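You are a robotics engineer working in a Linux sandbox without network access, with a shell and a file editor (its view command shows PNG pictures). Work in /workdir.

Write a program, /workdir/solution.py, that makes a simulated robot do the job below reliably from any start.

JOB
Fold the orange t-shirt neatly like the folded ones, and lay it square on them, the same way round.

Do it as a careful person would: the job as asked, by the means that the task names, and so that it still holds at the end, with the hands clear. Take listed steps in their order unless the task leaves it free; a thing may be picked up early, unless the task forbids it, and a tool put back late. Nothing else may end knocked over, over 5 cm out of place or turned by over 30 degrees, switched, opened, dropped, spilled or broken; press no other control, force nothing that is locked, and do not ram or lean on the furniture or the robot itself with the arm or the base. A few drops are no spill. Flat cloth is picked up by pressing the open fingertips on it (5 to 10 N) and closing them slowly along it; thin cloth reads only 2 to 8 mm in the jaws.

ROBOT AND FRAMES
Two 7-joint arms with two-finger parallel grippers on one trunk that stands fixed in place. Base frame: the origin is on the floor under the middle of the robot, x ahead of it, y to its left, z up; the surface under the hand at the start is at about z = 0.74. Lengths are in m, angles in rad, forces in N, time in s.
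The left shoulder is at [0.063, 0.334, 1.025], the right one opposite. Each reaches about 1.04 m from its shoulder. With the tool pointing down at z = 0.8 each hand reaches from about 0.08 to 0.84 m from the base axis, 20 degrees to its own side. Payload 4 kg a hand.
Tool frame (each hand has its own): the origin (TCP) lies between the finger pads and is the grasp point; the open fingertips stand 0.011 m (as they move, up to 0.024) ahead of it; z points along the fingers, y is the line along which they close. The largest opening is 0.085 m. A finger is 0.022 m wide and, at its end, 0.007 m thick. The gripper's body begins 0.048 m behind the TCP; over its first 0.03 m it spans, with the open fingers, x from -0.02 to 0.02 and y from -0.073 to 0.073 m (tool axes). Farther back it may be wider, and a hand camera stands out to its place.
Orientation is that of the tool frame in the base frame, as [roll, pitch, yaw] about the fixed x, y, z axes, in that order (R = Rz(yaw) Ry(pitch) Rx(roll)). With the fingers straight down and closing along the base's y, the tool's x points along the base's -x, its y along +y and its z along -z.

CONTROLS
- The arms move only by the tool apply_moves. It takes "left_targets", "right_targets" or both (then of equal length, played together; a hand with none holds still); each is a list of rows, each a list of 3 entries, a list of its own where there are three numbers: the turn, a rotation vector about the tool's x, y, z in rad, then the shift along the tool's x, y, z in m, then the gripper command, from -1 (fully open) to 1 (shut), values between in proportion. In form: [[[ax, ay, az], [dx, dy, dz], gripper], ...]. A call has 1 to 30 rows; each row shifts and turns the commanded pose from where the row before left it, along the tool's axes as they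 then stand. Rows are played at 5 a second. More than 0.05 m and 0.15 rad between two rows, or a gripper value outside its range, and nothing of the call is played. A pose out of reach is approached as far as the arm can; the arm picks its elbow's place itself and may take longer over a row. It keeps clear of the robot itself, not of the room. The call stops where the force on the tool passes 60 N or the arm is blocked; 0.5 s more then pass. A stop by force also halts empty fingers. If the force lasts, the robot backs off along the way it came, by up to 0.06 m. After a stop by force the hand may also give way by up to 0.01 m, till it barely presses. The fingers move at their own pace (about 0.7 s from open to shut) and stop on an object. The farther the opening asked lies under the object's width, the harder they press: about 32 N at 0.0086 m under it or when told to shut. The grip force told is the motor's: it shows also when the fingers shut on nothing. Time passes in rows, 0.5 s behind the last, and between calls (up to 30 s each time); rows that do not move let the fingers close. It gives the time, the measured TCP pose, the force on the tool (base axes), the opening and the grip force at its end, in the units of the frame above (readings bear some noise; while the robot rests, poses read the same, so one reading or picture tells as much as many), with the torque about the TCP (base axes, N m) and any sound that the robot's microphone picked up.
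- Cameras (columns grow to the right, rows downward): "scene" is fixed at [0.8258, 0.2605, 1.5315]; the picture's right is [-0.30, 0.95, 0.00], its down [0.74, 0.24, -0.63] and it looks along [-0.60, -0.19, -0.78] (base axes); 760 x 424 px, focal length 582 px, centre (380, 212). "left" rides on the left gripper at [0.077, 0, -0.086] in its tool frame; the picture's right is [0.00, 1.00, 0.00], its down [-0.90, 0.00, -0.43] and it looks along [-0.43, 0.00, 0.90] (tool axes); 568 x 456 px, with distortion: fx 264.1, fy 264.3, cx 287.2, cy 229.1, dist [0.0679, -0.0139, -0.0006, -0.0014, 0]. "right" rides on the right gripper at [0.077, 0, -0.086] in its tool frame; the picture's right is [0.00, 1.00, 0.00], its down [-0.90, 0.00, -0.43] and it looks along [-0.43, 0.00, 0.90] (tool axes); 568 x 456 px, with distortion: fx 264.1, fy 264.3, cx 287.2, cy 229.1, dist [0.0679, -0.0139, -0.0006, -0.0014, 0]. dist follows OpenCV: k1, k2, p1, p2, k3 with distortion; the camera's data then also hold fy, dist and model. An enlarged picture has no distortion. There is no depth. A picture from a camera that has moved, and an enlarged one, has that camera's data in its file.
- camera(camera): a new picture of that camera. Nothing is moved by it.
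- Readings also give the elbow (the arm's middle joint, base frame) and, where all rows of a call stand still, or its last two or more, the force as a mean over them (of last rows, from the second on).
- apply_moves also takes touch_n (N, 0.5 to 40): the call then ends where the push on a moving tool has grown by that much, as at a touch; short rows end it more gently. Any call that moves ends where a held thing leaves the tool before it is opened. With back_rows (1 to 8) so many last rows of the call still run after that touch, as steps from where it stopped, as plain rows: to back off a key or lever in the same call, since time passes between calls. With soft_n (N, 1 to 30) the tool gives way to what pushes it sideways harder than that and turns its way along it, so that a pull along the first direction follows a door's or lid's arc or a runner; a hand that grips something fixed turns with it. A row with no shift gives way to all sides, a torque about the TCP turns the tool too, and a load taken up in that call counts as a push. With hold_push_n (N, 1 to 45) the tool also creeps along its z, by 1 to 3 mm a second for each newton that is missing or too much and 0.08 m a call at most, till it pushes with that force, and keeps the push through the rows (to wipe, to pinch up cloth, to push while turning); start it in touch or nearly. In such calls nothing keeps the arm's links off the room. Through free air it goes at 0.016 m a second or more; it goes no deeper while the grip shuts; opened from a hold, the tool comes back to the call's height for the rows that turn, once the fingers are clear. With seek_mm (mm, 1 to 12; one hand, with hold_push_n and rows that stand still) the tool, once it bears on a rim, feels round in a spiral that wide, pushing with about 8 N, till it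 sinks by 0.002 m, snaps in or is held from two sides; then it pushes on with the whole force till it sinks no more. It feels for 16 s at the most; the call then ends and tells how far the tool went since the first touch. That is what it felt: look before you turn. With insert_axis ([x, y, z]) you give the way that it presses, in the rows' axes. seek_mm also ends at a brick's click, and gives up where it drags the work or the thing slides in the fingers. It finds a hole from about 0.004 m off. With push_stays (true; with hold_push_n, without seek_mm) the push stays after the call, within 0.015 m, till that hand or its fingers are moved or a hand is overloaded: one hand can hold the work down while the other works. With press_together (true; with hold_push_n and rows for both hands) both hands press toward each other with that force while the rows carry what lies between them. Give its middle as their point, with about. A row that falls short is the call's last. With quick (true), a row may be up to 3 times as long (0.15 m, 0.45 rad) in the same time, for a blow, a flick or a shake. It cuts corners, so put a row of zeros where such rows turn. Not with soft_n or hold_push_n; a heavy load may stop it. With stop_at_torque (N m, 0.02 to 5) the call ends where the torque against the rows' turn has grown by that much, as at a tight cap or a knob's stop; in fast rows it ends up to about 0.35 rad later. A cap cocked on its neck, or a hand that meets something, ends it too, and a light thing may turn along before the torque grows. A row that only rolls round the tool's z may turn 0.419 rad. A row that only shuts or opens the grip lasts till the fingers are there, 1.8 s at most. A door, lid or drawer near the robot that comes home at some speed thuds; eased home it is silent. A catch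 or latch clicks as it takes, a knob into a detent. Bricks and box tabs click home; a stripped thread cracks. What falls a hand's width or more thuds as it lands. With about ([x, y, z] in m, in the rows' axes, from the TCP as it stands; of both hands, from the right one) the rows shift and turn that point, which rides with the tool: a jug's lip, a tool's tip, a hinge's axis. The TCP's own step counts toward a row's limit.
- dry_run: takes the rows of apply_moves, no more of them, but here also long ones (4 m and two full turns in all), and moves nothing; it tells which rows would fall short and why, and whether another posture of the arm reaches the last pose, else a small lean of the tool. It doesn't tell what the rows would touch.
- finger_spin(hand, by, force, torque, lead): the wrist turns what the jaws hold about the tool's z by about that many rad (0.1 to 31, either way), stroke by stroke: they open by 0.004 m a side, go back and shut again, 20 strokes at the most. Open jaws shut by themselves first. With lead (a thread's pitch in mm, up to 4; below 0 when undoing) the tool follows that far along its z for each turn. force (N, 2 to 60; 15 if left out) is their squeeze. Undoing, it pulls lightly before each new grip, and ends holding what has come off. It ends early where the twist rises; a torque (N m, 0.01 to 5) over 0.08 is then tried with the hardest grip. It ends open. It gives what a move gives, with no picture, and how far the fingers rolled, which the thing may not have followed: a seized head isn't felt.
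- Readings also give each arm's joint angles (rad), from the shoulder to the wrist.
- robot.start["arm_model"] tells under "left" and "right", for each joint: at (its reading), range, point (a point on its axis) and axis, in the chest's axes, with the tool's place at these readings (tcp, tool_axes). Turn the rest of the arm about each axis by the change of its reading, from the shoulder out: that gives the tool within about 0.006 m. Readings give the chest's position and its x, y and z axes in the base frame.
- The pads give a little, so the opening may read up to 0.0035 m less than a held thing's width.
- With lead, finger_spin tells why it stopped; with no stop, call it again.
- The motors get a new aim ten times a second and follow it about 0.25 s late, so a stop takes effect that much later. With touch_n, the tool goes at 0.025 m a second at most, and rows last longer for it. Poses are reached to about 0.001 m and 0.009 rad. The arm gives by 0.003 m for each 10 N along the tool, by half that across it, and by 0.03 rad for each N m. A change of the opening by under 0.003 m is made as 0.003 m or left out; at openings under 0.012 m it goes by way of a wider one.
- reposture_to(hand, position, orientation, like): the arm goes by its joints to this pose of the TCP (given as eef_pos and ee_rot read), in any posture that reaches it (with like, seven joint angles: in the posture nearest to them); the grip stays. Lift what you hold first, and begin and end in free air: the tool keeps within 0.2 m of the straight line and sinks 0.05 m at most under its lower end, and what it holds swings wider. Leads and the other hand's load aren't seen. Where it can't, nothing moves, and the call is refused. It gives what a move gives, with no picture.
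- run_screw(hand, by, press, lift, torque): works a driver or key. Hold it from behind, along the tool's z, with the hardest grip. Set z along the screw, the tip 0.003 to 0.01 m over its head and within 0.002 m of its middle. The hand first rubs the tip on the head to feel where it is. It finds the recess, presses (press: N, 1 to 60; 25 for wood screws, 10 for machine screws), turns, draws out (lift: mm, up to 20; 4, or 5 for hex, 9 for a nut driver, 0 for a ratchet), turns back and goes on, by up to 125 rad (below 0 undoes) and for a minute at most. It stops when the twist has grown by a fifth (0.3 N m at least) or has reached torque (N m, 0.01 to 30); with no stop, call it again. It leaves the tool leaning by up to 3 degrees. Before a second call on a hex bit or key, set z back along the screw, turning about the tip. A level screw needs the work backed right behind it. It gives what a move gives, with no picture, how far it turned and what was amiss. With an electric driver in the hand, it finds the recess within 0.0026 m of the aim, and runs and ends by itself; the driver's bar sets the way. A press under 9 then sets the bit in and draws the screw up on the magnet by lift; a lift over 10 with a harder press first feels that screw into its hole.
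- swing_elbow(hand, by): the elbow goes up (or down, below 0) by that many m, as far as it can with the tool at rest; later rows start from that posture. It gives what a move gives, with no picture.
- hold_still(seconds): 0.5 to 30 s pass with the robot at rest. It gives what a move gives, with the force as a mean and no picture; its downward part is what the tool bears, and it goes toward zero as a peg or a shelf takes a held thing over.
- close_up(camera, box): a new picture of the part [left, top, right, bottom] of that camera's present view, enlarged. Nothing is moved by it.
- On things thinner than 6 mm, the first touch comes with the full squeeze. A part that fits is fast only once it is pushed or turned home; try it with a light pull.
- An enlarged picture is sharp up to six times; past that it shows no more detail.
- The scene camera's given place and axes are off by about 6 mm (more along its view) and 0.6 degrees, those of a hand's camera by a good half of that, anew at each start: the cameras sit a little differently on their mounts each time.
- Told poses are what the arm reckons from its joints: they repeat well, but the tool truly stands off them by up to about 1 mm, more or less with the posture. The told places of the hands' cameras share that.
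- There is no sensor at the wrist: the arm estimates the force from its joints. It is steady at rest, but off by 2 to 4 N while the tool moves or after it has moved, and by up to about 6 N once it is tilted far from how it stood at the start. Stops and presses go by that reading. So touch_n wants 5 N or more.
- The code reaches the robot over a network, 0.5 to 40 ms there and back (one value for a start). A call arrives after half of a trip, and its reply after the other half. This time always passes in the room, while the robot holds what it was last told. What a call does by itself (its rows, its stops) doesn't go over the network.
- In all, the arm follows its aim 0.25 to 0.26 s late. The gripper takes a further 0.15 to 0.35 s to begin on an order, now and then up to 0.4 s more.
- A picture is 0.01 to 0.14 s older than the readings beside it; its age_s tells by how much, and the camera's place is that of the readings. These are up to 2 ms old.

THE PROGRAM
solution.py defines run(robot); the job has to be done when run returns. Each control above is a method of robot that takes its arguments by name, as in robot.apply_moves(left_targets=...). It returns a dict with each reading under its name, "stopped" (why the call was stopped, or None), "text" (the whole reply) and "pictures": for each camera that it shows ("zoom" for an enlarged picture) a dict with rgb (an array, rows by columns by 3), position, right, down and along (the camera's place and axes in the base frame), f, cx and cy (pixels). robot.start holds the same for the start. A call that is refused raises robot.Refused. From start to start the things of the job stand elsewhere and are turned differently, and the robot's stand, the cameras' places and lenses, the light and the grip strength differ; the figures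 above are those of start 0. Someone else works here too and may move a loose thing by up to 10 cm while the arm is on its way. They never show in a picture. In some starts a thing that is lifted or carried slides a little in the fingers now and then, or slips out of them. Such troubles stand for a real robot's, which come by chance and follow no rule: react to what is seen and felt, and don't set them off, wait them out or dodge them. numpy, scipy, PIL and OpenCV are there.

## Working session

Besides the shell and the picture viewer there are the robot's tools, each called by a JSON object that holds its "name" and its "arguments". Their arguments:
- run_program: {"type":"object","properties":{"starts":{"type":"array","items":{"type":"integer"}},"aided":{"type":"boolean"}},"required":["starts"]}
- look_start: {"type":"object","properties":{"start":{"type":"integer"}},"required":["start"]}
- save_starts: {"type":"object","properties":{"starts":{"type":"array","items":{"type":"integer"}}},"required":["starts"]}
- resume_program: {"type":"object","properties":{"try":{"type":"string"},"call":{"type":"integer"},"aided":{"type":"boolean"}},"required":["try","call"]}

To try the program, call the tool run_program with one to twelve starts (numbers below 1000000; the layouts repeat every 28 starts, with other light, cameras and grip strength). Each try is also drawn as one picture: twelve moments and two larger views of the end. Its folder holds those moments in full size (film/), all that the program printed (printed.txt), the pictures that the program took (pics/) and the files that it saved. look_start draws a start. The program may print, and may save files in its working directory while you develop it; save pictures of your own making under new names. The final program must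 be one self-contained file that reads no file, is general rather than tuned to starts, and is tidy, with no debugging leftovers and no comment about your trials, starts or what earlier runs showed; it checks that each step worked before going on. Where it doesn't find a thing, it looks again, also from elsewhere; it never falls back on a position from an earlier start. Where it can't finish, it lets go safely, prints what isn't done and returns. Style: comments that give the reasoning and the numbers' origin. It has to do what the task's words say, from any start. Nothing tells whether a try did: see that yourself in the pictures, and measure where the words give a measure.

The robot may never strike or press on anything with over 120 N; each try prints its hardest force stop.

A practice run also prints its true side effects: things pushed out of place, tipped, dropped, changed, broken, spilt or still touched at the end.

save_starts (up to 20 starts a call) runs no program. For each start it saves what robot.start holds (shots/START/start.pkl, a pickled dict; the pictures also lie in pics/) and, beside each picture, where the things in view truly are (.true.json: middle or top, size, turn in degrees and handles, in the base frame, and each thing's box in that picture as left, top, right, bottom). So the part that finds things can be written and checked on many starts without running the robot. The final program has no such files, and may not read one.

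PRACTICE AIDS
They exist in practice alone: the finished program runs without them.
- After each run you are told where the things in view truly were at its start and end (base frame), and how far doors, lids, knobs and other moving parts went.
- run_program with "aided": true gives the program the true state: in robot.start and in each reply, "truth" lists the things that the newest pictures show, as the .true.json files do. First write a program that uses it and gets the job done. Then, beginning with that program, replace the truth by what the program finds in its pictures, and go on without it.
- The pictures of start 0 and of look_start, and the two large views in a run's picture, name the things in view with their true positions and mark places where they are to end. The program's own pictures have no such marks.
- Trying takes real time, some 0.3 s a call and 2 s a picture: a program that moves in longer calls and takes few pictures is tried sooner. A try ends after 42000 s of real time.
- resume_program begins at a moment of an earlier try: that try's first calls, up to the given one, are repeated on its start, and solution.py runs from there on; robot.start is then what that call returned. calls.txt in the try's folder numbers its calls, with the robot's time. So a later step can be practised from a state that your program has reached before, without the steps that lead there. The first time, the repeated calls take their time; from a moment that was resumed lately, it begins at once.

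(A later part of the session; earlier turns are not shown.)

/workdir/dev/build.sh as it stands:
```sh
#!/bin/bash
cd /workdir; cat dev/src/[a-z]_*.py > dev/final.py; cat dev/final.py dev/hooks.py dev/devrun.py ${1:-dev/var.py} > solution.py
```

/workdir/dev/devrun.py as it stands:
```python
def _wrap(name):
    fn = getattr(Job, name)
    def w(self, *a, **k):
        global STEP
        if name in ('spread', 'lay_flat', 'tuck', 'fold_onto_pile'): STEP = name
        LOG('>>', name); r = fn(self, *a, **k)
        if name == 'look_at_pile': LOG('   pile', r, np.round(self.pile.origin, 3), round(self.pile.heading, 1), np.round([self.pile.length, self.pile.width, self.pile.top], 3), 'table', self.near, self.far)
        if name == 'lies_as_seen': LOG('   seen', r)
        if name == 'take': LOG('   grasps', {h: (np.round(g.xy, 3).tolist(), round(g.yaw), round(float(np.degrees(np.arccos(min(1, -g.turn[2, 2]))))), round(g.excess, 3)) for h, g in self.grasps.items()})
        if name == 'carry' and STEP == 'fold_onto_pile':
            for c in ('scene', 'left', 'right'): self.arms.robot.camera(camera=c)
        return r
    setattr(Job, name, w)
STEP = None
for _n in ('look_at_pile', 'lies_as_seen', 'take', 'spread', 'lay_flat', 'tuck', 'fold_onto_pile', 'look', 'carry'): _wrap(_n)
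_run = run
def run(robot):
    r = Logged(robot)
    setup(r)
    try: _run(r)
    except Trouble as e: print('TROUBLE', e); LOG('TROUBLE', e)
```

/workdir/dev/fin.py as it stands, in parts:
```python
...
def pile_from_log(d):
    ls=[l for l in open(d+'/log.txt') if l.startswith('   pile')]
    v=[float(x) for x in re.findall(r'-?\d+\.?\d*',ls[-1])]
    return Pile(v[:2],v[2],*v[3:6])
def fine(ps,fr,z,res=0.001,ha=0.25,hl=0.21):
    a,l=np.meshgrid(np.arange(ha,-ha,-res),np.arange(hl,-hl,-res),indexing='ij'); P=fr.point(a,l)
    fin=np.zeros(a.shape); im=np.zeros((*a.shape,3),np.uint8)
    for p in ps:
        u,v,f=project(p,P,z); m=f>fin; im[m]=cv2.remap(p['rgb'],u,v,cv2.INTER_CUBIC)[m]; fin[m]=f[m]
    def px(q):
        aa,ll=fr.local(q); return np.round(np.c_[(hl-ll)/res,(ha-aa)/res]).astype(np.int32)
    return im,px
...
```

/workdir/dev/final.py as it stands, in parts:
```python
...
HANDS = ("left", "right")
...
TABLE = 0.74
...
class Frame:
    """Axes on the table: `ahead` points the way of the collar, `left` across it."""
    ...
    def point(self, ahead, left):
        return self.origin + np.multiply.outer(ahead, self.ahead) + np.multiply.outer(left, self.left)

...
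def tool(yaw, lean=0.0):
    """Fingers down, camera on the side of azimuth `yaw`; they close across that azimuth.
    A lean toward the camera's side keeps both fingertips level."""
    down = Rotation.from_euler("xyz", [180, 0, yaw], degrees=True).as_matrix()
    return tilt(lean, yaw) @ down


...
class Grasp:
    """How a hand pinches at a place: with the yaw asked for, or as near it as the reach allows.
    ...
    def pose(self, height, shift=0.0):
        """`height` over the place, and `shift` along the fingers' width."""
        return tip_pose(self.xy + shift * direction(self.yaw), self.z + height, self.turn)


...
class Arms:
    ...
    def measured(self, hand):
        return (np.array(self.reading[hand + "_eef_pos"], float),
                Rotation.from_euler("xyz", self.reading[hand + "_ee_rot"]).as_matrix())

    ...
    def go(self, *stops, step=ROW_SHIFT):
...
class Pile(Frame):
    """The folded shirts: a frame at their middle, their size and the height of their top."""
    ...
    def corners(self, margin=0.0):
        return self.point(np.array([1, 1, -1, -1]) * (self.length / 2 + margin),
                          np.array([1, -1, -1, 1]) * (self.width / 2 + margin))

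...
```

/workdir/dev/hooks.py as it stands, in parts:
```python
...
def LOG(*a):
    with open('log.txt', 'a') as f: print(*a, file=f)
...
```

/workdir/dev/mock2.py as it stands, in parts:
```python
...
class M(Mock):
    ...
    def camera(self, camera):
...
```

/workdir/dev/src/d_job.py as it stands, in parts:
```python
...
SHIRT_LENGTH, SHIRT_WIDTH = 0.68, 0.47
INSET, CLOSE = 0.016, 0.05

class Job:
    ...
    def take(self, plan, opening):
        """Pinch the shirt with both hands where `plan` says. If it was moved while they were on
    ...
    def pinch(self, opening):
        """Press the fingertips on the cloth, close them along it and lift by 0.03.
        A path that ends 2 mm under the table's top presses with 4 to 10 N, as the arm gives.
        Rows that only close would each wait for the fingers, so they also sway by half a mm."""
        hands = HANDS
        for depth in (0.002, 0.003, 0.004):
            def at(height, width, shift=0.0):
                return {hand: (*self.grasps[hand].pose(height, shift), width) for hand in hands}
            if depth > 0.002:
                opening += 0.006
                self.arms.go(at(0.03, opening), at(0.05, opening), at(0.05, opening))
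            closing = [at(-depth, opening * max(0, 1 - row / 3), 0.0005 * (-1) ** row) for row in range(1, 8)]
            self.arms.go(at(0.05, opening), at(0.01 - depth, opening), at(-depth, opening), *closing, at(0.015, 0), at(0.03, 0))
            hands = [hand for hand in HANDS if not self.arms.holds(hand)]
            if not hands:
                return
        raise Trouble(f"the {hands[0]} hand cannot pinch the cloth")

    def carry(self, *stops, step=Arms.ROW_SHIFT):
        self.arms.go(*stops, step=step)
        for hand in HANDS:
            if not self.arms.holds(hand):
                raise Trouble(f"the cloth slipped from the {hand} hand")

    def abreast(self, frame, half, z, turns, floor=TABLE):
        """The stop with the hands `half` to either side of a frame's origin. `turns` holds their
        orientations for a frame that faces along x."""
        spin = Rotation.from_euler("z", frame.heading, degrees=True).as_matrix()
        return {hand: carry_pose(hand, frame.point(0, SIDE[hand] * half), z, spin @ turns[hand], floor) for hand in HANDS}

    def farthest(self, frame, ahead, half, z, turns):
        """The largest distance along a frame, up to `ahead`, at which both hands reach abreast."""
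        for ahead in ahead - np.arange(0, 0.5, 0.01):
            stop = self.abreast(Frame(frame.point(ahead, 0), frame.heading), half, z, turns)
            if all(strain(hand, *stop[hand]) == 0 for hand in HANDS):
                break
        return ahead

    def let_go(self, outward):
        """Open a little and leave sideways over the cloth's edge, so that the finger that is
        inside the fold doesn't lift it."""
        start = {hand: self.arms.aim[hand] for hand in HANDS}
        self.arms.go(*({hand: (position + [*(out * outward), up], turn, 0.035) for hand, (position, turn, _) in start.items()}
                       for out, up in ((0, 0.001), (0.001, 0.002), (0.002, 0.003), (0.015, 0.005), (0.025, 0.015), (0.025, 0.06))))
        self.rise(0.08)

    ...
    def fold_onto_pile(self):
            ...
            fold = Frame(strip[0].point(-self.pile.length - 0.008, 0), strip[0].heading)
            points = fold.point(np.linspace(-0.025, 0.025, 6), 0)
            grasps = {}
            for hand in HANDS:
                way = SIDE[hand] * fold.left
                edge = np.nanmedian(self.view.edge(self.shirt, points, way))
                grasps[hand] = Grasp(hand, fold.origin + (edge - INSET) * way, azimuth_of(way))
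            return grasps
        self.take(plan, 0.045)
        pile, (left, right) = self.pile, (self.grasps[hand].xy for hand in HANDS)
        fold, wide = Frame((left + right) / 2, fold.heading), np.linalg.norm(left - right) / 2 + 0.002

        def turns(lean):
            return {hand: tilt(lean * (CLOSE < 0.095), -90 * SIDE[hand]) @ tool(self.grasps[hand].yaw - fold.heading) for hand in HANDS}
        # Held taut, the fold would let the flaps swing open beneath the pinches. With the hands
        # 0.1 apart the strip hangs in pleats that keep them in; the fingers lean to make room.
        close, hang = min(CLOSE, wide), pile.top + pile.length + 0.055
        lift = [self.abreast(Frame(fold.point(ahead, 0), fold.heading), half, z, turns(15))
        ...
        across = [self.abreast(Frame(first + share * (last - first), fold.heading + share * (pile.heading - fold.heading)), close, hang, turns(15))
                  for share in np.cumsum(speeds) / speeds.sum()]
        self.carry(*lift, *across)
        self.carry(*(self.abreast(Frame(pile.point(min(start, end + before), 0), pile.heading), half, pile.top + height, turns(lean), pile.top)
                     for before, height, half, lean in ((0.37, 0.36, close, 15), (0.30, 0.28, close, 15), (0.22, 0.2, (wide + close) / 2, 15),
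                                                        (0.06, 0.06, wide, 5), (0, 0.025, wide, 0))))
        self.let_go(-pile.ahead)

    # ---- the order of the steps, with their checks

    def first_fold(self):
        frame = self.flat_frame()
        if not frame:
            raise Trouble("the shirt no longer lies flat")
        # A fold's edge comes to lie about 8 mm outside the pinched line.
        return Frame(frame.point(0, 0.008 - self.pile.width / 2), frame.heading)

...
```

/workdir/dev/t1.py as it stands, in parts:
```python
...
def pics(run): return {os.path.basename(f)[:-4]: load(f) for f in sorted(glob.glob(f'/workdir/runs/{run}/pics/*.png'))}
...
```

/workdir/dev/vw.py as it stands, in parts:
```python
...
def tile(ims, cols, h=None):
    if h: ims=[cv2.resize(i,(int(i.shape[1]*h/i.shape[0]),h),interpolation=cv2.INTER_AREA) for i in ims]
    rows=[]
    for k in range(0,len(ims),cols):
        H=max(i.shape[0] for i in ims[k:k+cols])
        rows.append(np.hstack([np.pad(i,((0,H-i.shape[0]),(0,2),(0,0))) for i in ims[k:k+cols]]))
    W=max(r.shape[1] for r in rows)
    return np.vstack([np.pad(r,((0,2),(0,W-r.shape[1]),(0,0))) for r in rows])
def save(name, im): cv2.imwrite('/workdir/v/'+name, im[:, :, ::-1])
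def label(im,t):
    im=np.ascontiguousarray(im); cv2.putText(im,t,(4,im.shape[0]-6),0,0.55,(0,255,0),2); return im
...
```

```bash
cd /workdir; python dev/fin.py 019; cp v/p.jpg v/p019.jpg; cat dev/fin.py; ls runs | tail -30; cat runs/019_start26/log.txt | grep -v '^ *J' | tail -45
```

```text
# fin.py RUN [starts]: the packet from above, with the true pile outline
import sys,re
exec(open('/workdir/dev/t1.py').read())
def truth_pile(s):
    for t in true(s%28):
        if t['name'].startswith('folded'): return t
def pile_from_log(d):
    ls=[l for l in open(d+'/log.txt') if l.startswith('   pile')]
    v=[float(x) for x in re.findall(r'-?\d+\.?\d*',ls[-1])]
    return Pile(v[:2],v[2],*v[3:6])
def fine(ps,fr,z,res=0.001,ha=0.25,hl=0.21):
    a,l=np.meshgrid(np.arange(ha,-ha,-res),np.arange(hl,-hl,-res),indexing='ij'); P=fr.point(a,l)
    fin=np.zeros(a.shape); im=np.zeros((*a.shape,3),np.uint8)
    for p in ps:
        u,v,f=project(p,P,z); m=f>fin; im[m]=cv2.remap(p['rgb'],u,v,cv2.INTER_CUBIC)[m]; fin[m]=f[m]
    def px(q):
        aa,ll=fr.local(q); return np.round(np.c_[(hl-ll)/res,(ha-aa)/res]).astype(np.int32)
    return im,px
if __name__=='__main__':
    out=[]
    ds=sorted(glob.glob(f'/workdir/runs/{sys.argv[1]}_start*'),key=lambda d:int(d.split('start')[1]))
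    for d in ds:
        s=int(d.split('start')[1])
        if len(sys.argv)>2 and str(s) not in sys.argv[2:]: continue
        if re.search('TROUBLE|Traceback',open(d+'/printed.txt').read()): continue
        ps=pics(os.path.basename(d)); r=[p for k,p in ps.items() if 'right' in k]
        pile=pile_from_log(d)
        im,px=fine(r[-2:],pile,0.79)
        im=np.clip(im*(200/np.percentile(im[...,0],80)),0,255).astype(np.uint8)
        cv2.polylines(im,[px(pile.corners())],True,(0,255,255),1)
        out.append(label(im,str(s)+' '+' '.join(open(d+'/log.txt').readline().split()[2:8] if 'variant' in open(d+'/log.txt').readline() else [])))
    save('p.jpg',tile(out,4))
017_start19
017_start21
017_start26
017_start3
017_start8
018_start0
019_start0
019_start11
019_start12
019_start13
019_start14
019_start15
019_start17
019_start19
019_start21
019_start26
019_start3
019_start8
020_start1
020_start10
020_start12
020_start2
020_start21
020_start3
020_start4
020_start5
020_start6
020_start7
020_start8
020_start9
>> look
#96 [ 2590s] t=188.5 repos0 l [0.942, 0.227, 0.928] w=0.0347 Fz=-0.6 r [0.518, -0.331, 1.204] w=0.0347 Fz=-1.6 
#97 [ 2594s] t=189.7 apply1 l [0.942, 0.228, 0.928] w=0.0347 Fz=-0.6 r [0.517, -0.329, 1.203] w=0.0851 Fz=-0.1 
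#98 [ 2602s] t=192.4 apply11 l [0.557, 0.134, 1.204] w=0.0851 Fz=-0.6 r [0.517, -0.329, 1.203] w=0.0851 Fz=-0.8 
#99 camera left
#100 [ 2607s] t=194.1 apply5 l [0.337, 0.134, 1.204] w=0.0851 Fz=0.3 r [0.517, -0.329, 1.203] w=0.0851 Fz=-0.7 
#101 camera left
#102 [ 2616s] t=197.2 apply9 l [0.718, 0.194, 1.169] w=0.0851 Fz=-0.3 r [0.517, -0.329, 1.203] w=0.0851 Fz=0.2 
#103 camera left
>> look_at_pile
#104 [ 2624s] t=200.2 apply6 l [0.517, 0.327, 1.202] w=0.0851 Fz=0.3 r [0.517, -0.329, 1.203] w=0.0851 Fz=-2.0 
#105 [ 2630s] t=202.4 apply5 l [0.517, 0.328, 1.203] w=0.0851 Fz=0.0 r [0.503, -0.552, 1.204] w=0.0851 Fz=-0.3 
#106 camera right
#107 [ 2636s] t=204.6 apply4 l [0.517, 0.328, 1.203] w=0.0851 Fz=0.0 r [0.502, -0.393, 1.203] w=0.0851 Fz=-1.2 
#108 camera right
   pile True [ 0.565 -0.473] 0.0 [0.355 0.275 0.768] table 0.3240000000000002 1.136000000000001
>> fold_onto_pile
>> take
#109 [ 2647s] t=208.8 apply12 l [0.631, 0.215, 0.966] w=0.0452 Fz=0.2 r [0.502, -0.393, 1.203] w=0.0851 Fz=-1.5 
#110 [ 2649s] t=209.9 apply3 l [0.631, 0.215, 0.866] w=0.0452 Fz=1.1 r [0.502, -0.393, 1.203] w=0.0851 Fz=-1.5 
#111 [ 2657s] t=212.8 apply12 l [0.631, 0.215, 0.866] w=0.0452 Fz=1.0 r [0.62, -0.024, 0.962] w=0.0455 Fz=0.5 
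#112 [ 2660s] t=213.9 apply3 l [0.631, 0.215, 0.865] w=0.0452 Fz=1.1 r [0.62, -0.024, 0.863] w=0.0455 Fz=-0.9 
>> lies_as_seen
#113 camera left
#114 camera right
   seen True
#115 [ 2802s] t=218.7 apply13 l [0.631, 0.215, 0.795] w=0.0026 Fz=0.1 r [0.62, -0.025, 0.793] w=0.0033 Fz=-3.9 
       T {'centre': [0.657, 0.096, 0.749], 'corners': [[0.938, 0.218, 0.752], [0.316, 0.258, 0.742], [0.316, -0.031, 0.752], [0.938, -0.047, 0.758]], 'top_z': 0.789, 'own_corners': [[0.309, 0.199, 0.744], [0.328, 0.063, 0.741], [0.837, 0.038, 0.741], [0.82, 0.18, 0.741]], 'lies_open': 0.51, 'neck': [0.948, 0.094, 0.742]}
   grasps {'left': ([0.631, 0.217], 88, 0, 0.0), 'right': ([0.621, -0.024], -92, 0, 0.0)}
>> carry
#116 [ 3038s] t=226.3 apply29 l [0.723, -0.409, 1.186] w=0.0026 Fz=0.3 r [0.729, -0.52, 1.199] w=0.0033 Fz=0.7 
       T {'centre': [0.745, -0.473, 1.013], 'corners': [[0.8, -0.595, 0.883], [0.814, -0.375, 0.926], [0.642, -0.411, 0.872], [0.759, -0.609, 0.893]], 'top_z': 1.197, 'own_corners': [[0.696, -0.365, 0.851], [0.713, -0.552, 0.86], [0.722, -0.461, 0.897], [0.726, -0.421, 0.906]], 'lies_open': 0.1, 'neck': [0.777, -0.5, 0.835]}
#117 camera scene
>> carry
#118 [ 3271s] t=231.1 apply15 l [0.41, -0.356, 0.82] w=0.0026 Fz=1.6 r [0.414, -0.596, 0.818] w=0.0033 Fz=-0.8 
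       T {'centre': [0.563, -0.481, 0.801], 'corners': [[0.679, -0.357, 0.799], [0.413, -0.349, 0.789], [0.413, -0.613, 0.798], [0.713, -0.623, 0.785]], 'top_z': 0.837, 'own_corners': [[0.673, -0.361, 0.787], [0.618, -0.583, 0.781], [0.642, -0.461, 0.785], [0.638, -0.424, 0.796]], 'lies_open': 0.26, 'neck': [0.744, -0.501, 0.781]}
#119 camera scene
#120 [ 3342s] t=233.8 apply7 l [0.385, -0.356, 0.879] w=0.0347 Fz=-0.4 r [0.389, -0.596, 0.878] w=0.0353 Fz=-1.1 
       T {'centre': [0.565, -0.481, 0.801], 'corners': [[0.68, -0.357, 0.796], [0.416, -0.351, 0.784], [0.412, -0.615, 0.796], [0.713, -0.623, 0.784]], 'top_z': 0.837, 'own_corners': [[0.675, -0.363, 0.784], [0.619, -0.583, 0.781], [0.642, -0.461, 0.784], [0.639, -0.424, 0.795]], 'lies_open': 0.27, 'neck': [0.744, -0.501, 0.781]}
#121 [ 3345s] t=234.7 apply2 l [0.383, -0.364, 0.962] w=0.0347 Fz=-0.1 r [0.388, -0.596, 0.958] w=0.0353 Fz=-2.3 
#122 [ 3355s] t=238.6 apply17 l [0.518, 0.329, 1.204] w=0.0851 Fz=-0.4 r [0.388, -0.596, 0.957] w=0.0353 Fz=-0.8 
#123 [ 3362s] t=241.6 apply12 l [0.518, 0.329, 1.204] w=0.0851 Fz=0.1 r [0.503, -0.552, 1.203] w=0.0851 Fz=-3.1 
#124 camera right
#125 [ 3369s] t=243.7 apply4 l [0.518, 0.329, 1.204] w=0.0851 Fz=-0.2 r [0.502, -0.393, 1.202] w=0.0851 Fz=-1.1 
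#126 camera right
```

View /workdir/v/p019.jpg

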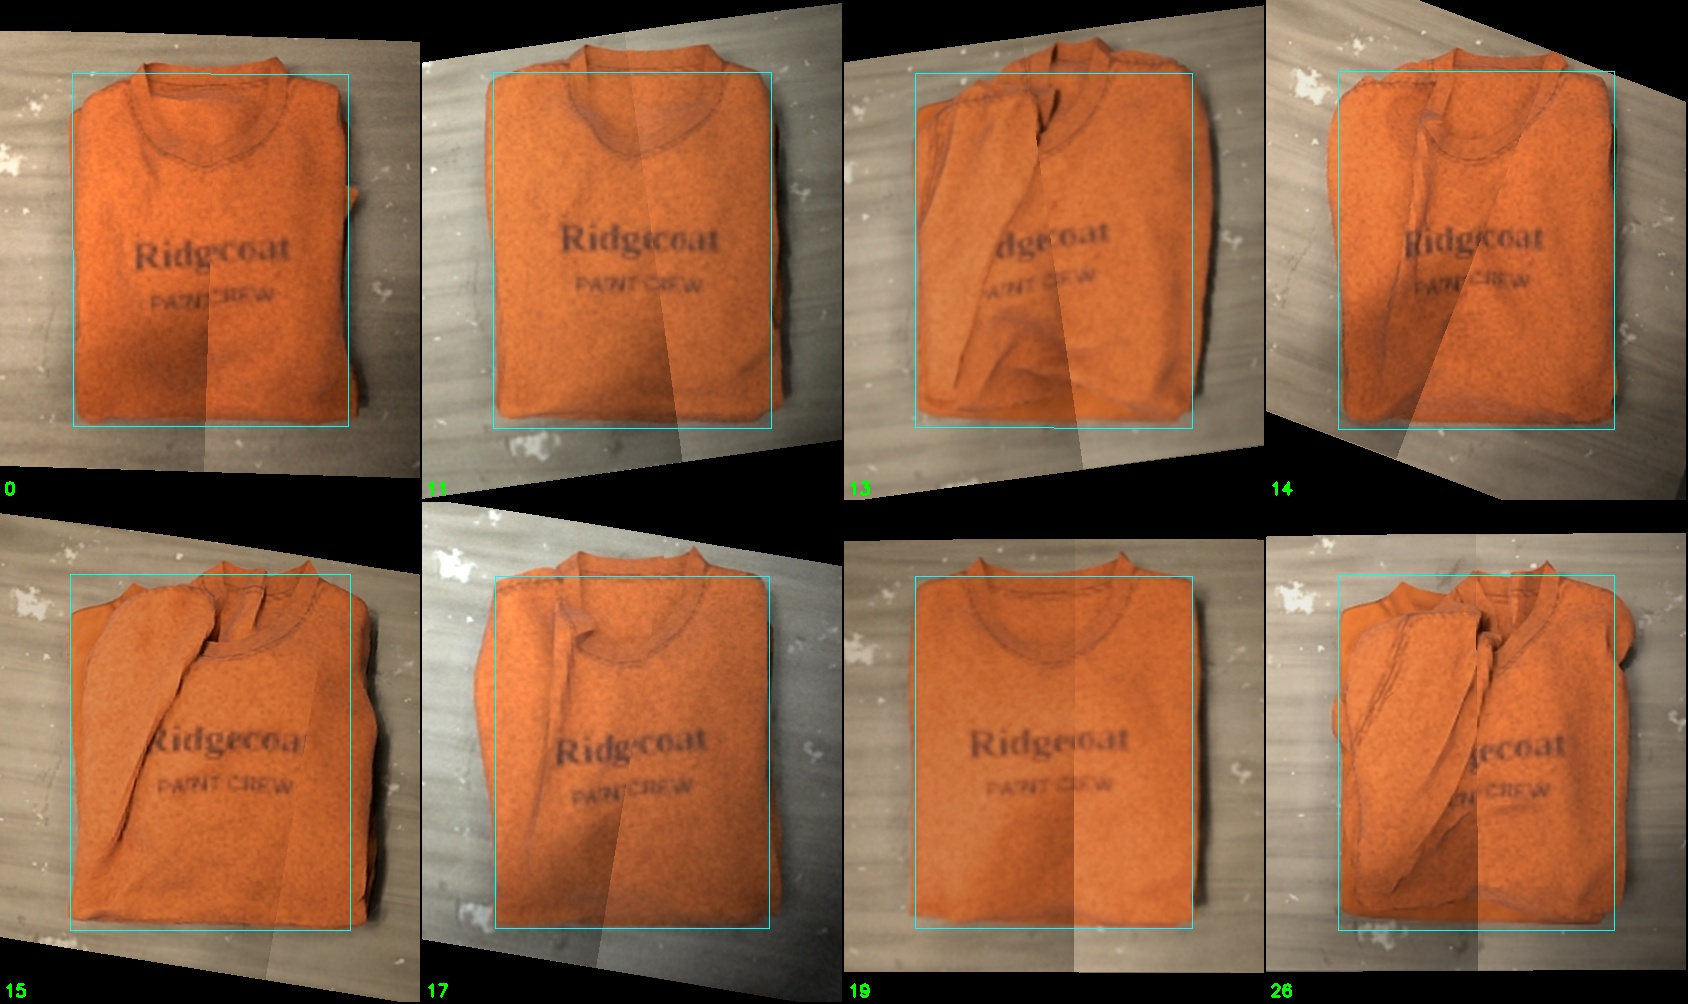

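View /workdir/start0/pics/000_scene.png

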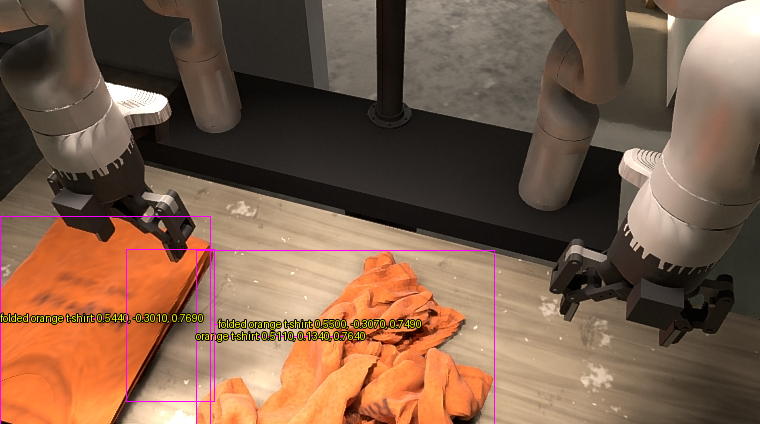

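```bash
cd /workdir/dev; cat t1.py; cat scenes.py; cat stages.py; cat > var.py <<'EOF'
def setup(robot): pass
def _run(robot):
    job = Job(robot); A = job.arms
    for h in HANDS: A.aim[h] = (*A.measured(h), 0.085)
    def trial(x, op, depth, rows=6, inset=0.05):
        g = {'left': Grasp('left', (x, 0.233 - inset), 90), 'right': Grasp('right', (x, -0.040 + inset), -90)}
        def at(height, share, shift=0.0, d=0):
            return {h: (*g[h].pose(height - d * depth[h], shift), op[h] * share) for h in HANDS}
        A.go(at(0.09, 1), at(0.05, 1), at(0.01, 1, 0, 1), at(0, 1, 0, 1), at(0, 1, 0.0005, 1))
        closing = [at(0, max(0, 1 - row / rows), 0.0005 * (-1) ** row, 1) for row in range(1, rows + 5)]
        A.go(*closing)
        A.go(at(0.015, 0), at(0.03, 0))
        A.go(at(0.16, 0))
        for c in ('scene', 'left', 'right'): robot.camera(camera=c)
    trial(0.63, {'left': 0.08, 'right': 0.06}, {'left': 0.002, 'right': 0.004})
EOF
./build.sh
```

```text
import sys; sys.path.insert(0,'/workdir/dev')
import vw, glob, json, os
from vw import load, tile, label, save
src=''.join(open('/workdir/dev/src/'+f).read() for f in sorted(os.listdir('/workdir/dev/src')) if f.endswith('.py'))
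exec(src)
def pics(run): return {os.path.basename(f)[:-4]: load(f) for f in sorted(glob.glob(f'/workdir/runs/{run}/pics/*.png'))}
def colour(ps, z=CLOTH):
    fin=np.zeros(GRID.shape[:2]); im=np.zeros((*fin.shape,3),np.uint8)
    for p in ps:
        u,v,f=project(p,GRID,z); m=f>fin; im[m]=cv2.remap(p['rgb'],u,v,cv2.INTER_LINEAR)[m]; fin[m]=f[m]
    return im
def outline(im,m,c=(0,255,0)):
    im[m&~ndimage.binary_erosion(m)]=c; return im
def dot(im,p,c=(0,0,255),r=3):
    q=np.round((np.asarray(p)-GRID[0,0])/CELL).astype(int); cv2.circle(im,(int(q[1]),int(q[0])),r,c,-1)
def line(im,a,b,c=(0,255,255)):
    q=np.round((np.array([a,b])-GRID[0,0])/CELL).astype(int); cv2.line(im,(int(q[0,1]),int(q[0,0])),(int(q[1,1]),int(q[1,0])),c,1)
def crop(im,x0,x1,y0,y1):
    i=lambda v,k:max(0,int(round((v-GRID[0,0,k])/CELL)))
    return np.ascontiguousarray(im[i(x0,0):i(x0,0)+int((x1-x0)/CELL),i(y0,1):i(y0,1)+int((y1-y0)/CELL)][::-1,::-1])
def true(s): return json.load(open(glob.glob(f'/workdir/shots/{s}/pics/*scene.true.json')[0]))['things']
SS=[8,10,11,12,13,14,15,17,19,20,21,26]
import sys
exec(open('/workdir/dev/t1.py').read())
run=sys.argv[1]; n=int(sys.argv[2]); out=[]
for s in sys.argv[3:]:
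    ps=pics(f'{run}_start{s}'); ks=[k for k in ps if 'scene' in k][-n:]
    out+=[label(ps[k]['rgb'],f'{s} {k}') for k in ks]
save('p.jpg',tile(out,int(os.environ.get('C',4)),int(os.environ.get('H',250))))
# stages.py RUN k [starts]: top view at the k-th look of each run (k may be a list a,b,c)
import sys,re
exec(open('/workdir/dev/t1.py').read())
def looks(d):
    """lists of pictures for each '>> look'"""
    fs=sorted(glob.glob(d+'/pics/*.png')); fs=[f for f in fs if '/000_' not in f]
    out=[];cur=None;i=0
    for l in open(d+'/log.txt'):
        if l.startswith('>> '): 
            cur=[] ; out.append((l.split()[1],cur))
        elif re.match(r'#\d+ camera',l):
            if cur is not None and i<len(fs): cur.append(fs[i])
            i+=1
    return out
if __name__=='__main__':
    out=[]
    ds=sorted(glob.glob(f'/workdir/runs/{sys.argv[1]}_start*'),key=lambda d:int(d.split('start')[1]))
    ks=[int(k) for k in sys.argv[2].split(',')]
    for d in ds:
        s=int(d.split('start')[1])
        if len(sys.argv)>3 and str(s) not in sys.argv[3:]: continue
        L=[c for n,c in looks(d) if n=='look']
        for k in ks:
            if k>=len(L): continue
            ps=[load(f) for f in L[k] if 'left' in f][-3:]
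            im=colour(ps); y=ps[0]['position'][1]
            im=np.clip(im*(200/np.percentile(im[...,0][im[...,0]>0],92)),0,255).astype(np.uint8)
            out.append(label(crop(im,0.15,1.13,y-0.36,y+0.36),f'{s} look{k}'))
    save('p.jpg',tile(out,int(os.environ.get('C',6)),int(os.environ.get('H',400))))
```

{"name": "resume_program", "arguments": {"try": "019_start26", "call": 112, "aided": true}}

```text
start 26: the program crashed; ended at 214 s after 0 calls; force stops 0; side effects: none; picture: runs/021_start26/film.png
truly, at the start (base frame, m): orange t-shirt middle [0.592, -0.063, 0.764], its own corners (two of the hem, then the upper outer ends) [[0.449, 0.046, 0.742], [0.379, -0.038, 0.755], [0.625, -0.256, 0.741], [0.531, 0.032, 0.775]], the middle of its top edge [0.745, -0.08, 0.742], 27% lying open; folded orange t-shirt middle [0.567, -0.469, 0.769], turned -91.0 degrees
truly, at the end (base frame, m): orange t-shirt middle [0.658, 0.096, 0.747], its own corners (two of the hem, then the upper outer ends) [[0.3, 0.207, 0.722], [0.312, 0.066, 0.733], [0.85, 0.037, 0.741], [0.836, 0.177, 0.741]], the middle of its top edge [0.964, 0.091, 0.742], 53% lying open
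Traceback (most recent call last):
  File "solution.py", line 930, in run
    try: _run(r)
         ~~~~^^^
  File "solution.py", line 946, in _run
    trial(0.63, {'left': 0.08, 'right': 0.06}, {'left': 0.002, 'right': 0.004})
    ~~~~~^^^^^^^^^^^^^^^^^^^^^^^^^^^^^^^^^^^^^^^^^^^^^^^^^^^^^^^^^^^^^^^^^^^^^^
  File "solution.py", line 937, in trial
    g = {'left': Grasp('left', (x, 0.233 - inset), 90), 'right': Grasp('right', (x, -0.040 + inset), -90)}
                 ~~~~~^^^^^^^^^^^^^^^^^^^^^^^^^^^^^^^^
  File "solution.py", line 156, in __init__
    excess = max(strain(hand, *tip_pose(xy + shift, z + height, turn), other) for shift, height, other in stations)
  File "solution.py", line 156, in <genexpr>
    excess = max(strain(hand, *tip_pose(xy + shift, z + height, turn), other) for shift, height, other in stations)
                                        ~~~^~~~~~~
TypeError: can only concatenate tuple (not "int") to tuple
```

```bash
cd /workdir/dev; sed -i "s/Grasp('left', (x, 0.233 - inset), 90)/Grasp('left', np.array((x, 0.233 - inset)), 90)/; s/Grasp('right', (x, -0.040 + inset), -90)/Grasp('right', np.array((x, -0.040 + inset)), -90)/" var.py; ./build.sh
```

```text
(no output)
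```

{"name": "resume_program", "arguments": {"try": "019_start26", "call": 112, "aided": true}}

```text
start 26: the program ran to its end; ended at 222 s after 7 calls; force stops 0; side effects: crew tee is still touched; picture: runs/022_start26/film.png
truly, at the start (base frame, m): orange t-shirt middle [0.592, -0.063, 0.764], its own corners (two of the hem, then the upper outer ends) [[0.449, 0.046, 0.742], [0.379, -0.038, 0.755], [0.625, -0.256, 0.741], [0.531, 0.032, 0.775]], the middle of its top edge [0.745, -0.08, 0.742], 27% lying open; folded orange t-shirt middle [0.567, -0.469, 0.769], turned -91.0 degrees
truly, at the end (base frame, m): orange t-shirt middle [0.637, 0.099, 0.793], its own corners (two of the hem, then the upper outer ends) [[0.411, 0.213, 0.75], [0.416, 0.076, 0.741], [0.741, 0.042, 0.741], [0.699, 0.178, 0.741]], the middle of its top edge [0.851, 0.101, 0.742], 35% lying open
```

```bash
cd /workdir; grep -v '^ *J' runs/022_start26/log.txt; C=3 H=420 python - <<'EOF'
exec(open('/workdir/dev/t1.py').read())
ps=pics('022_start26'); print(list(ps))
save('p.jpg',tile([label(p['rgb'],k) for k,p in list(ps.items())[-3:]],3,420))
EOF
```

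```text
#1 [   33s] t=215.5 apply5 l [0.63, 0.183, 0.762] w=0.0799 F=[-1.9, 0.6, 1.0] r [0.63, 0.011, 0.763] w=0.0611 F=[-2.0, -1.3, 5.0] 
       T {'centre': [0.658, 0.096, 0.747], 'corners': [[0.953, 0.214, 0.753], [0.296, 0.259, 0.752], [0.292, -0.026, 0.748], [0.952, -0.05, 0.755]], 'top_z': 0.767, 'own_corners': [[0.299, 0.207, 0.722], [0.312, 0.066, 0.733], [0.85, 0.037, 0.741], [0.835, 0.177, 0.741]], 'lies_open': 0.53, 'neck': [0.964, 0.092, 0.742]}
#2 [  166s] t=218.6 apply10 l [0.633, 0.183, 0.768] w=0.0069 F=[-0.6, 0.3, 9.7] r [0.632, 0.012, 0.769] w=0.0063 F=[-0.2, 0.3, 8.8] 
       T {'centre': [0.654, 0.097, 0.748], 'corners': [[0.921, 0.22, 0.755], [0.332, 0.264, 0.742], [0.32, -0.027, 0.754], [0.925, -0.043, 0.755]], 'top_z': 0.78, 'own_corners': [[0.324, 0.206, 0.75], [0.334, 0.067, 0.742], [0.83, 0.038, 0.741], [0.805, 0.179, 0.741]], 'lies_open': 0.49, 'neck': [0.936, 0.098, 0.742]}
#3 [  232s] t=220.3 apply2 l [0.63, 0.182, 0.794] w=0.0063 F=[-0.7, 0.4, 0.3] r [0.629, 0.011, 0.793] w=0.0059 F=[0.0, -1.8, -1.0] 
       T {'centre': [0.651, 0.097, 0.75], 'corners': [[0.915, 0.222, 0.754], [0.332, 0.264, 0.742], [0.32, -0.028, 0.754], [0.921, -0.041, 0.756]], 'top_z': 0.803, 'own_corners': [[0.324, 0.206, 0.75], [0.334, 0.067, 0.742], [0.825, 0.039, 0.741], [0.799, 0.18, 0.741]], 'lies_open': 0.48, 'neck': [0.932, 0.1, 0.742]}
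#4 [  298s] t=222.2 apply3 l [0.63, 0.183, 0.923] w=0.0063 F=[-0.6, -0.1, -0.2] r [0.63, 0.011, 0.924] w=0.0059 F=[-0.7, 0.0, -4.2] 
       T {'centre': [0.637, 0.099, 0.793], 'corners': [[0.837, 0.223, 0.751], [0.42, 0.271, 0.742], [0.398, -0.016, 0.754], [0.839, -0.037, 0.754]], 'top_z': 0.931, 'own_corners': [[0.411, 0.213, 0.75], [0.416, 0.076, 0.741], [0.741, 0.042, 0.741], [0.699, 0.178, 0.741]], 'lies_open': 0.35, 'neck': [0.851, 0.101, 0.742]}
#5 camera scene
#6 camera left
#7 camera right
['145_scene', '146_left', '147_right']
```

View /workdir/v/p.jpg

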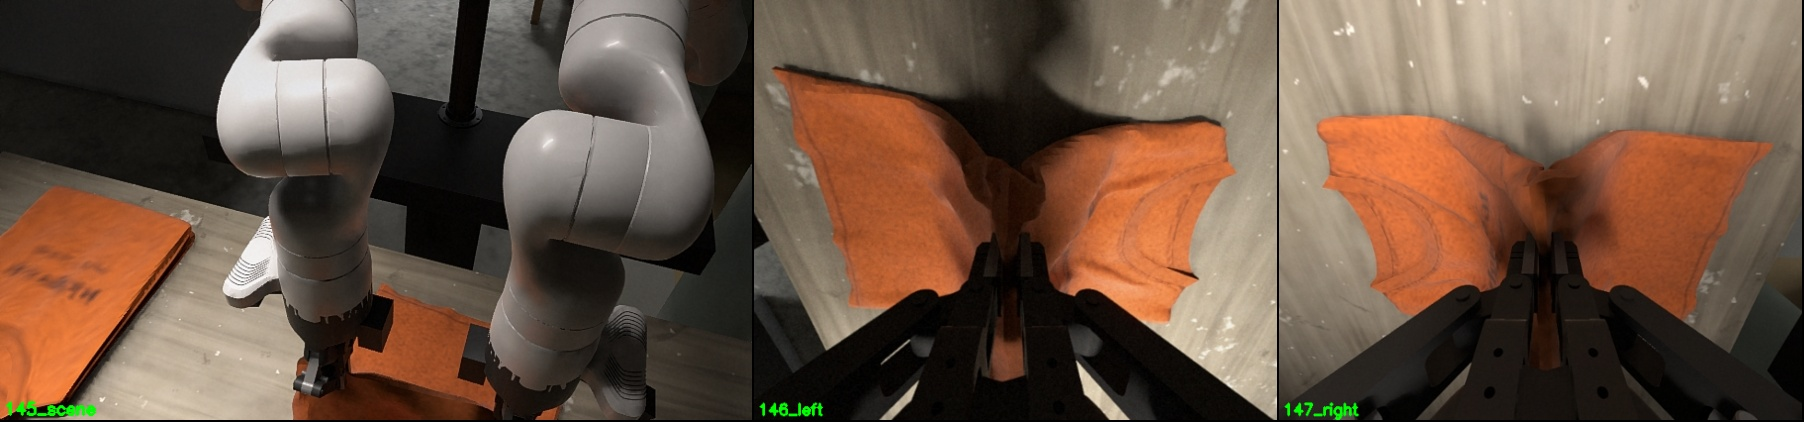

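```bash
cd /workdir/dev; python - <<'EOF'
import re
s=open('src/d_job.py').read()
s=s.replace("""            closing = [at(-depth, opening * max(0, 1 - row / 3), 0.0005 * (-1) ** row) for row in range(1, 8)]
""","""            rows = round(opening / 0.013)
            closing = [at(-depth, opening * max(0, 1 - row / rows), 0.0005 * (-1) ** row) for row in range(1, rows + 5)]
""")
a=s.index("        self.take(plan, 0.045)\n"); b=s.index("    # ---- the order of the steps")
s=s[:a]+'''        self.take(plan, OPEN)
        pile, (left, right) = self.pile, (self.grasps[hand].xy for hand in HANDS)
        fold, half = Frame((left + right) / 2, fold.heading), np.linalg.norm(left - right) / 2 + TAUT
        turns = {hand: tool(self.grasps[hand].yaw - fold.heading) for hand in HANDS}
        hang = pile.top + pile.length + 0.04
        lift = [self.abreast(Frame(fold.point(ahead, 0), fold.heading), half, z, turns)
                for ahead, z in ((0.015, TABLE + 0.1), (0.05, TABLE + 0.24), (0.1, hang))]
        # The fold's edge ends 0.025 behind the fingers. Starting 0.38 before that drags the collar
        # by some 0.1, which flattens it.
        end = END - pile.length / 2
        start = self.farthest(pile, end + 0.38, half, hang, turns)
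        # Speeding up and slowing down over five rows, the period of its swing, leaves it hanging still.
        first, last = fold.point(0.1, 0), pile.point(start, 0)
        speeds = np.convolve(np.ones(int(np.linalg.norm(last - first) / 0.043) + 1), np.ones(5))
        across = [self.abreast(Frame(first + share * (last - first), fold.heading + share * (pile.heading - fold.heading)), half, hang, turns)
                  for share in np.cumsum(speeds) / speeds.sum()]
        self.carry(*lift, *across)
        self.carry(*(self.abreast(Frame(pile.point(min(start, end + before), 0), pile.heading), half, pile.top + height, turns, pile.top)
                     for before, height in ((0.37, 0.345), (0.30, 0.27), (0.22, 0.19), (0.06, 0.06), (0, 0.025))))
        self.let_go(-pile.ahead)

'''+s[b:]
s=s.replace("INSET, CLOSE = 0.016, 0.05","INSET, OPEN, TAUT, END = 0.05, 0.065, 0.0, 0.025")
open('src/d_job.py','w').write(s)
EOF
cat > res.py <<'EOF'
# res.py TRY 'extra python' 'body' : var.py for a resume at the strip
import sys,re
d='/workdir/runs/'+sys.argv[1]
L=open(d+'/log.txt').read().split('\n')
l=[x for x in L if x.startswith('   pile')][-1]
v=[float(x) for x in re.findall(r'-?\d+\.?\d*(?:e-?\d+)?',l)]
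y=float(sys.argv[2])
open('/workdir/dev/var.py','w').write(f'''
{sys.argv[3]}
def setup(robot): pass
def _run(robot):
    job = Job(robot)
    job.pile = Pile({v[:2]}, {v[2]}, {v[3]}, {v[4]}, {v[5]}); job.near, job.far, job.shirt_y = {v[6]}, {v[7]}, {y}
    LOG({l!r}); LOG('variant', {sys.argv[3]!r})
    {sys.argv[4]}
''')
EOF
python res.py 019_start26 0.1 "" "job.look(); job.fold_onto_pile(); job.pile_pictures(job.pile.origin)"; cat var.py; ./build.sh
```

```text
def setup(robot): pass
def _run(robot):
    job = Job(robot)
    job.pile = Pile([0.565, -0.473], 0.0, 0.355, 0.275, 0.768); job.near, job.far, job.shirt_y = 0.3240000000000002, 1.136000000000001, 0.1
    LOG('   pile True [ 0.565 -0.473] 0.0 [0.355 0.275 0.768] table 0.3240000000000002 1.136000000000001'); LOG('variant', '')
    job.look(); job.fold_onto_pile(); job.pile_pictures(job.pile.origin)
```

{"name": "resume_program", "arguments": {"try": "019_start26", "call": 107, "aided": true}}

```text
start 26: the program ran to its end; ended at 250 s after 29 calls; force stops 0; side effects: none; picture: runs/023_start26/film.png
truly, at the start (base frame, m): orange t-shirt middle [0.592, -0.063, 0.764], its own corners (two of the hem, then the upper outer ends) [[0.449, 0.046, 0.742], [0.379, -0.038, 0.755], [0.625, -0.256, 0.741], [0.531, 0.032, 0.775]], the middle of its top edge [0.745, -0.08, 0.742], 27% lying open; folded orange t-shirt middle [0.567, -0.469, 0.769], turned -91.0 degrees
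truly, at the end (base frame, m): orange t-shirt middle [0.551, -0.49, 0.791], its own corners (two of the hem, then the upper outer ends) [[0.714, -0.406, 0.784], [0.703, -0.587, 0.785], [0.666, -0.553, 0.786], [0.604, -0.461, 0.793]], the middle of its top edge [0.725, -0.466, 0.781], 29% lying open; folded orange t-shirt middle [0.567, -0.469, 0.769], turned -91.0 degrees
```

```bash
cd /workdir; cat > dev/one.py <<'EOF'
# one.py RUN_start : fold pictures of a try + final packet
import sys
exec(open('/workdir/dev/fin.py').read().split("if __name__")[0])
out=[]
for name in sys.argv[1:]:
    ps=pics(name); ks=list(ps); r=[p for k,p in ps.items() if 'right' in k]
    pile=pile_from_log('/workdir/runs/'+name)
    im,px=fine(r[-2:],pile,0.79)
    im=np.clip(im*(200/np.percentile(im[...,0],80)),0,255).astype(np.uint8)
    cv2.polylines(im,[px(pile.corners())],True,(0,255,255),1)
    out+=[label(ps[k]['rgb'],k) for k in ks[-8:-2]]+[label(im,name), label(ps[ks[-1]]['rgb'],ks[-1])]
save('p.jpg',tile(out,4,380))
EOF
grep -v '^ *J' runs/023_start26/log.txt | tail -32; python dev/one.py 023_start26
```

```text
#8 [ 1938s] t=216.2 apply12 l [0.63, 0.183, 0.965] w=0.064 F=[-1.4, 0.4, 0.9] r [0.517, -0.35, 1.202] w=0.0851 F=[-0.4, -2.1, -2.6] 
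#9 [ 1942s] t=217.3 apply3 l [0.63, 0.183, 0.855] w=0.064 F=[-1.9, 0.3, 0.9] r [0.517, -0.35, 1.202] w=0.0851 F=[-0.2, -2.1, -2.6] 
#10 [ 1952s] t=220.5 apply12 l [0.63, 0.183, 0.855] w=0.064 F=[-2.1, 0.9, 0.8] r [0.622, 0.01, 0.963] w=0.0653 F=[-1.4, -2.5, -2.7] 
#11 [ 1957s] t=222.3 apply3 l [0.63, 0.183, 0.855] w=0.064 F=[-2.0, 0.9, 0.7] r [0.622, 0.009, 0.853] w=0.0653 F=[-1.0, -2.0, -2.2] 
>> lies_as_seen
#12 camera left
#13 camera right
   seen True
#14 [ 2104s] t=227.4 apply14 l [0.63, 0.183, 0.795] w=0.0053 F=[-0.5, -0.3, 0.1] r [0.622, 0.01, 0.794] w=0.005 F=[-0.5, -0.1, -2.5] 
       T {'centre': [0.651, 0.095, 0.75], 'corners': [[0.926, 0.21, 0.755], [0.326, 0.262, 0.742], [0.319, -0.026, 0.752], [0.918, -0.051, 0.761]], 'top_z': 0.8, 'own_corners': [[0.32, 0.203, 0.748], [0.333, 0.068, 0.741], [0.821, 0.036, 0.741], [0.808, 0.177, 0.741]], 'lies_open': 0.48, 'neck': [0.934, 0.088, 0.742]}
   grasps {'left': ([0.63, 0.182], 88, 0, 0.0), 'right': ([0.623, 0.009], -92, 0, 0.0)}
>> carry
#15 [ 2320s] t=234.0 apply29 l [0.759, -0.376, 1.172] w=0.0053 F=[0.5, -0.1, -0.3] r [0.768, -0.562, 1.184] w=0.005 F=[-2.1, 1.8, -0.5] 
       T {'centre': [0.787, -0.491, 1.033], 'corners': [[0.836, -0.377, 1.095], [0.763, -0.369, 1.163], [0.735, -0.606, 0.889], [0.834, -0.624, 0.902]], 'top_z': 1.193, 'own_corners': [[0.788, -0.416, 0.856], [0.774, -0.568, 0.856], [0.788, -0.548, 0.904], [0.755, -0.465, 0.979]], 'lies_open': 0.08, 'neck': [0.797, -0.452, 0.879]}
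#16 camera scene
#17 camera left
#18 camera right
>> carry
#19 [ 2479s] t=237.7 apply15 l [0.409, -0.388, 0.822] w=0.005 F=[0.3, -0.4, 2.8] r [0.412, -0.559, 0.818] w=0.005 F=[2.9, -1.2, 0.0] 
       T {'centre': [0.551, -0.49, 0.792], 'corners': [[0.684, -0.66, 0.772], [0.714, -0.342, 0.788], [0.406, -0.363, 0.797], [0.403, -0.598, 0.802]], 'top_z': 0.824, 'own_corners': [[0.714, -0.406, 0.784], [0.703, -0.587, 0.785], [0.666, -0.553, 0.787], [0.603, -0.461, 0.793]], 'lies_open': 0.28, 'neck': [0.725, -0.466, 0.781]}
#20 camera scene
#21 camera left
#22 camera right
#23 [ 2557s] t=239.7 apply7 l [0.383, -0.389, 0.88] w=0.0347 F=[-0.7, -0.1, 1.1] r [0.386, -0.559, 0.877] w=0.0347 F=[-1.0, -1.4, -3.3] 
       T {'centre': [0.551, -0.49, 0.791], 'corners': [[0.684, -0.659, 0.769], [0.714, -0.342, 0.788], [0.404, -0.356, 0.792], [0.39, -0.601, 0.803]], 'top_z': 0.818, 'own_corners': [[0.714, -0.406, 0.784], [0.703, -0.587, 0.785], [0.666, -0.553, 0.786], [0.604, -0.461, 0.793]], 'lies_open': 0.29, 'neck': [0.725, -0.466, 0.781]}
#24 [ 2576s] t=240.8 apply2 l [0.367, -0.362, 0.964] w=0.0347 F=[-1.2, 0.1, 0.5] r [0.387, -0.559, 0.957] w=0.0347 F=[-1.7, -2.1, -2.0] 
       T {'centre': [0.551, -0.49, 0.791], 'corners': [[0.684, -0.659, 0.768], [0.714, -0.342, 0.788], [0.404, -0.356, 0.792], [0.39, -0.601, 0.803]], 'top_z': 0.818, 'own_corners': [[0.714, -0.406, 0.784], [0.703, -0.587, 0.785], [0.666, -0.553, 0.786], [0.604, -0.461, 0.793]], 'lies_open': 0.29, 'neck': [0.725, -0.466, 0.781]}
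#25 [ 2587s] t=245.0 apply17 l [0.517, 0.332, 1.204] w=0.0828 F=[-0.8, 0.2, 0.9] r [0.387, -0.559, 0.957] w=0.0347 F=[-0.1, -2.0, -0.5] 
#26 [ 2596s] t=247.9 apply12 l [0.517, 0.331, 1.204] w=0.0828 F=[-0.7, 0.3, 0.4] r [0.502, -0.553, 1.202] w=0.0848 F=[0.3, -1.5, -1.4] 
#27 camera right
#28 [ 2604s] t=250.0 apply4 l [0.517, 0.332, 1.204] w=0.0828 F=[-0.5, 0.6, 0.6] r [0.502, -0.393, 1.203] w=0.0848 F=[-3.3, -3.4, -0.5] 
#29 camera right
```

View /workdir/v/p.jpg

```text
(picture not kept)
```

```bash
cd /workdir; ls runs | tail -4; ls dev; python - <<'EOF'
exec(open('/workdir/dev/t1.py').read())
ps=pics('023_start26'); print(list(ps))
save('p.jpg',tile([label(ps[k]['rgb'],k) for k in ('152_left','153_right','156_left','157_right')],2,700))
EOF
```

```text
020_start9
021_start26
022_start26
023_start26
base.py
build.sh
devrun.py
e1.py
e2.py
e3.py
e4.py
e5.py
e6.py
fin.py
final.py
hooks.py
lg.sh
look_only.py
mock.py
mock2.py
one.py
res.py
scenes.py
show.sh
smoke.py
src
stages.py
t1.py
top.py
var.py
vw.py
['136_left', '138_left', '141_left', '146_left', '147_right', '151_scene', '152_left', '153_right', '155_scene', '156_left', '157_right', '162_right', '164_right']
```

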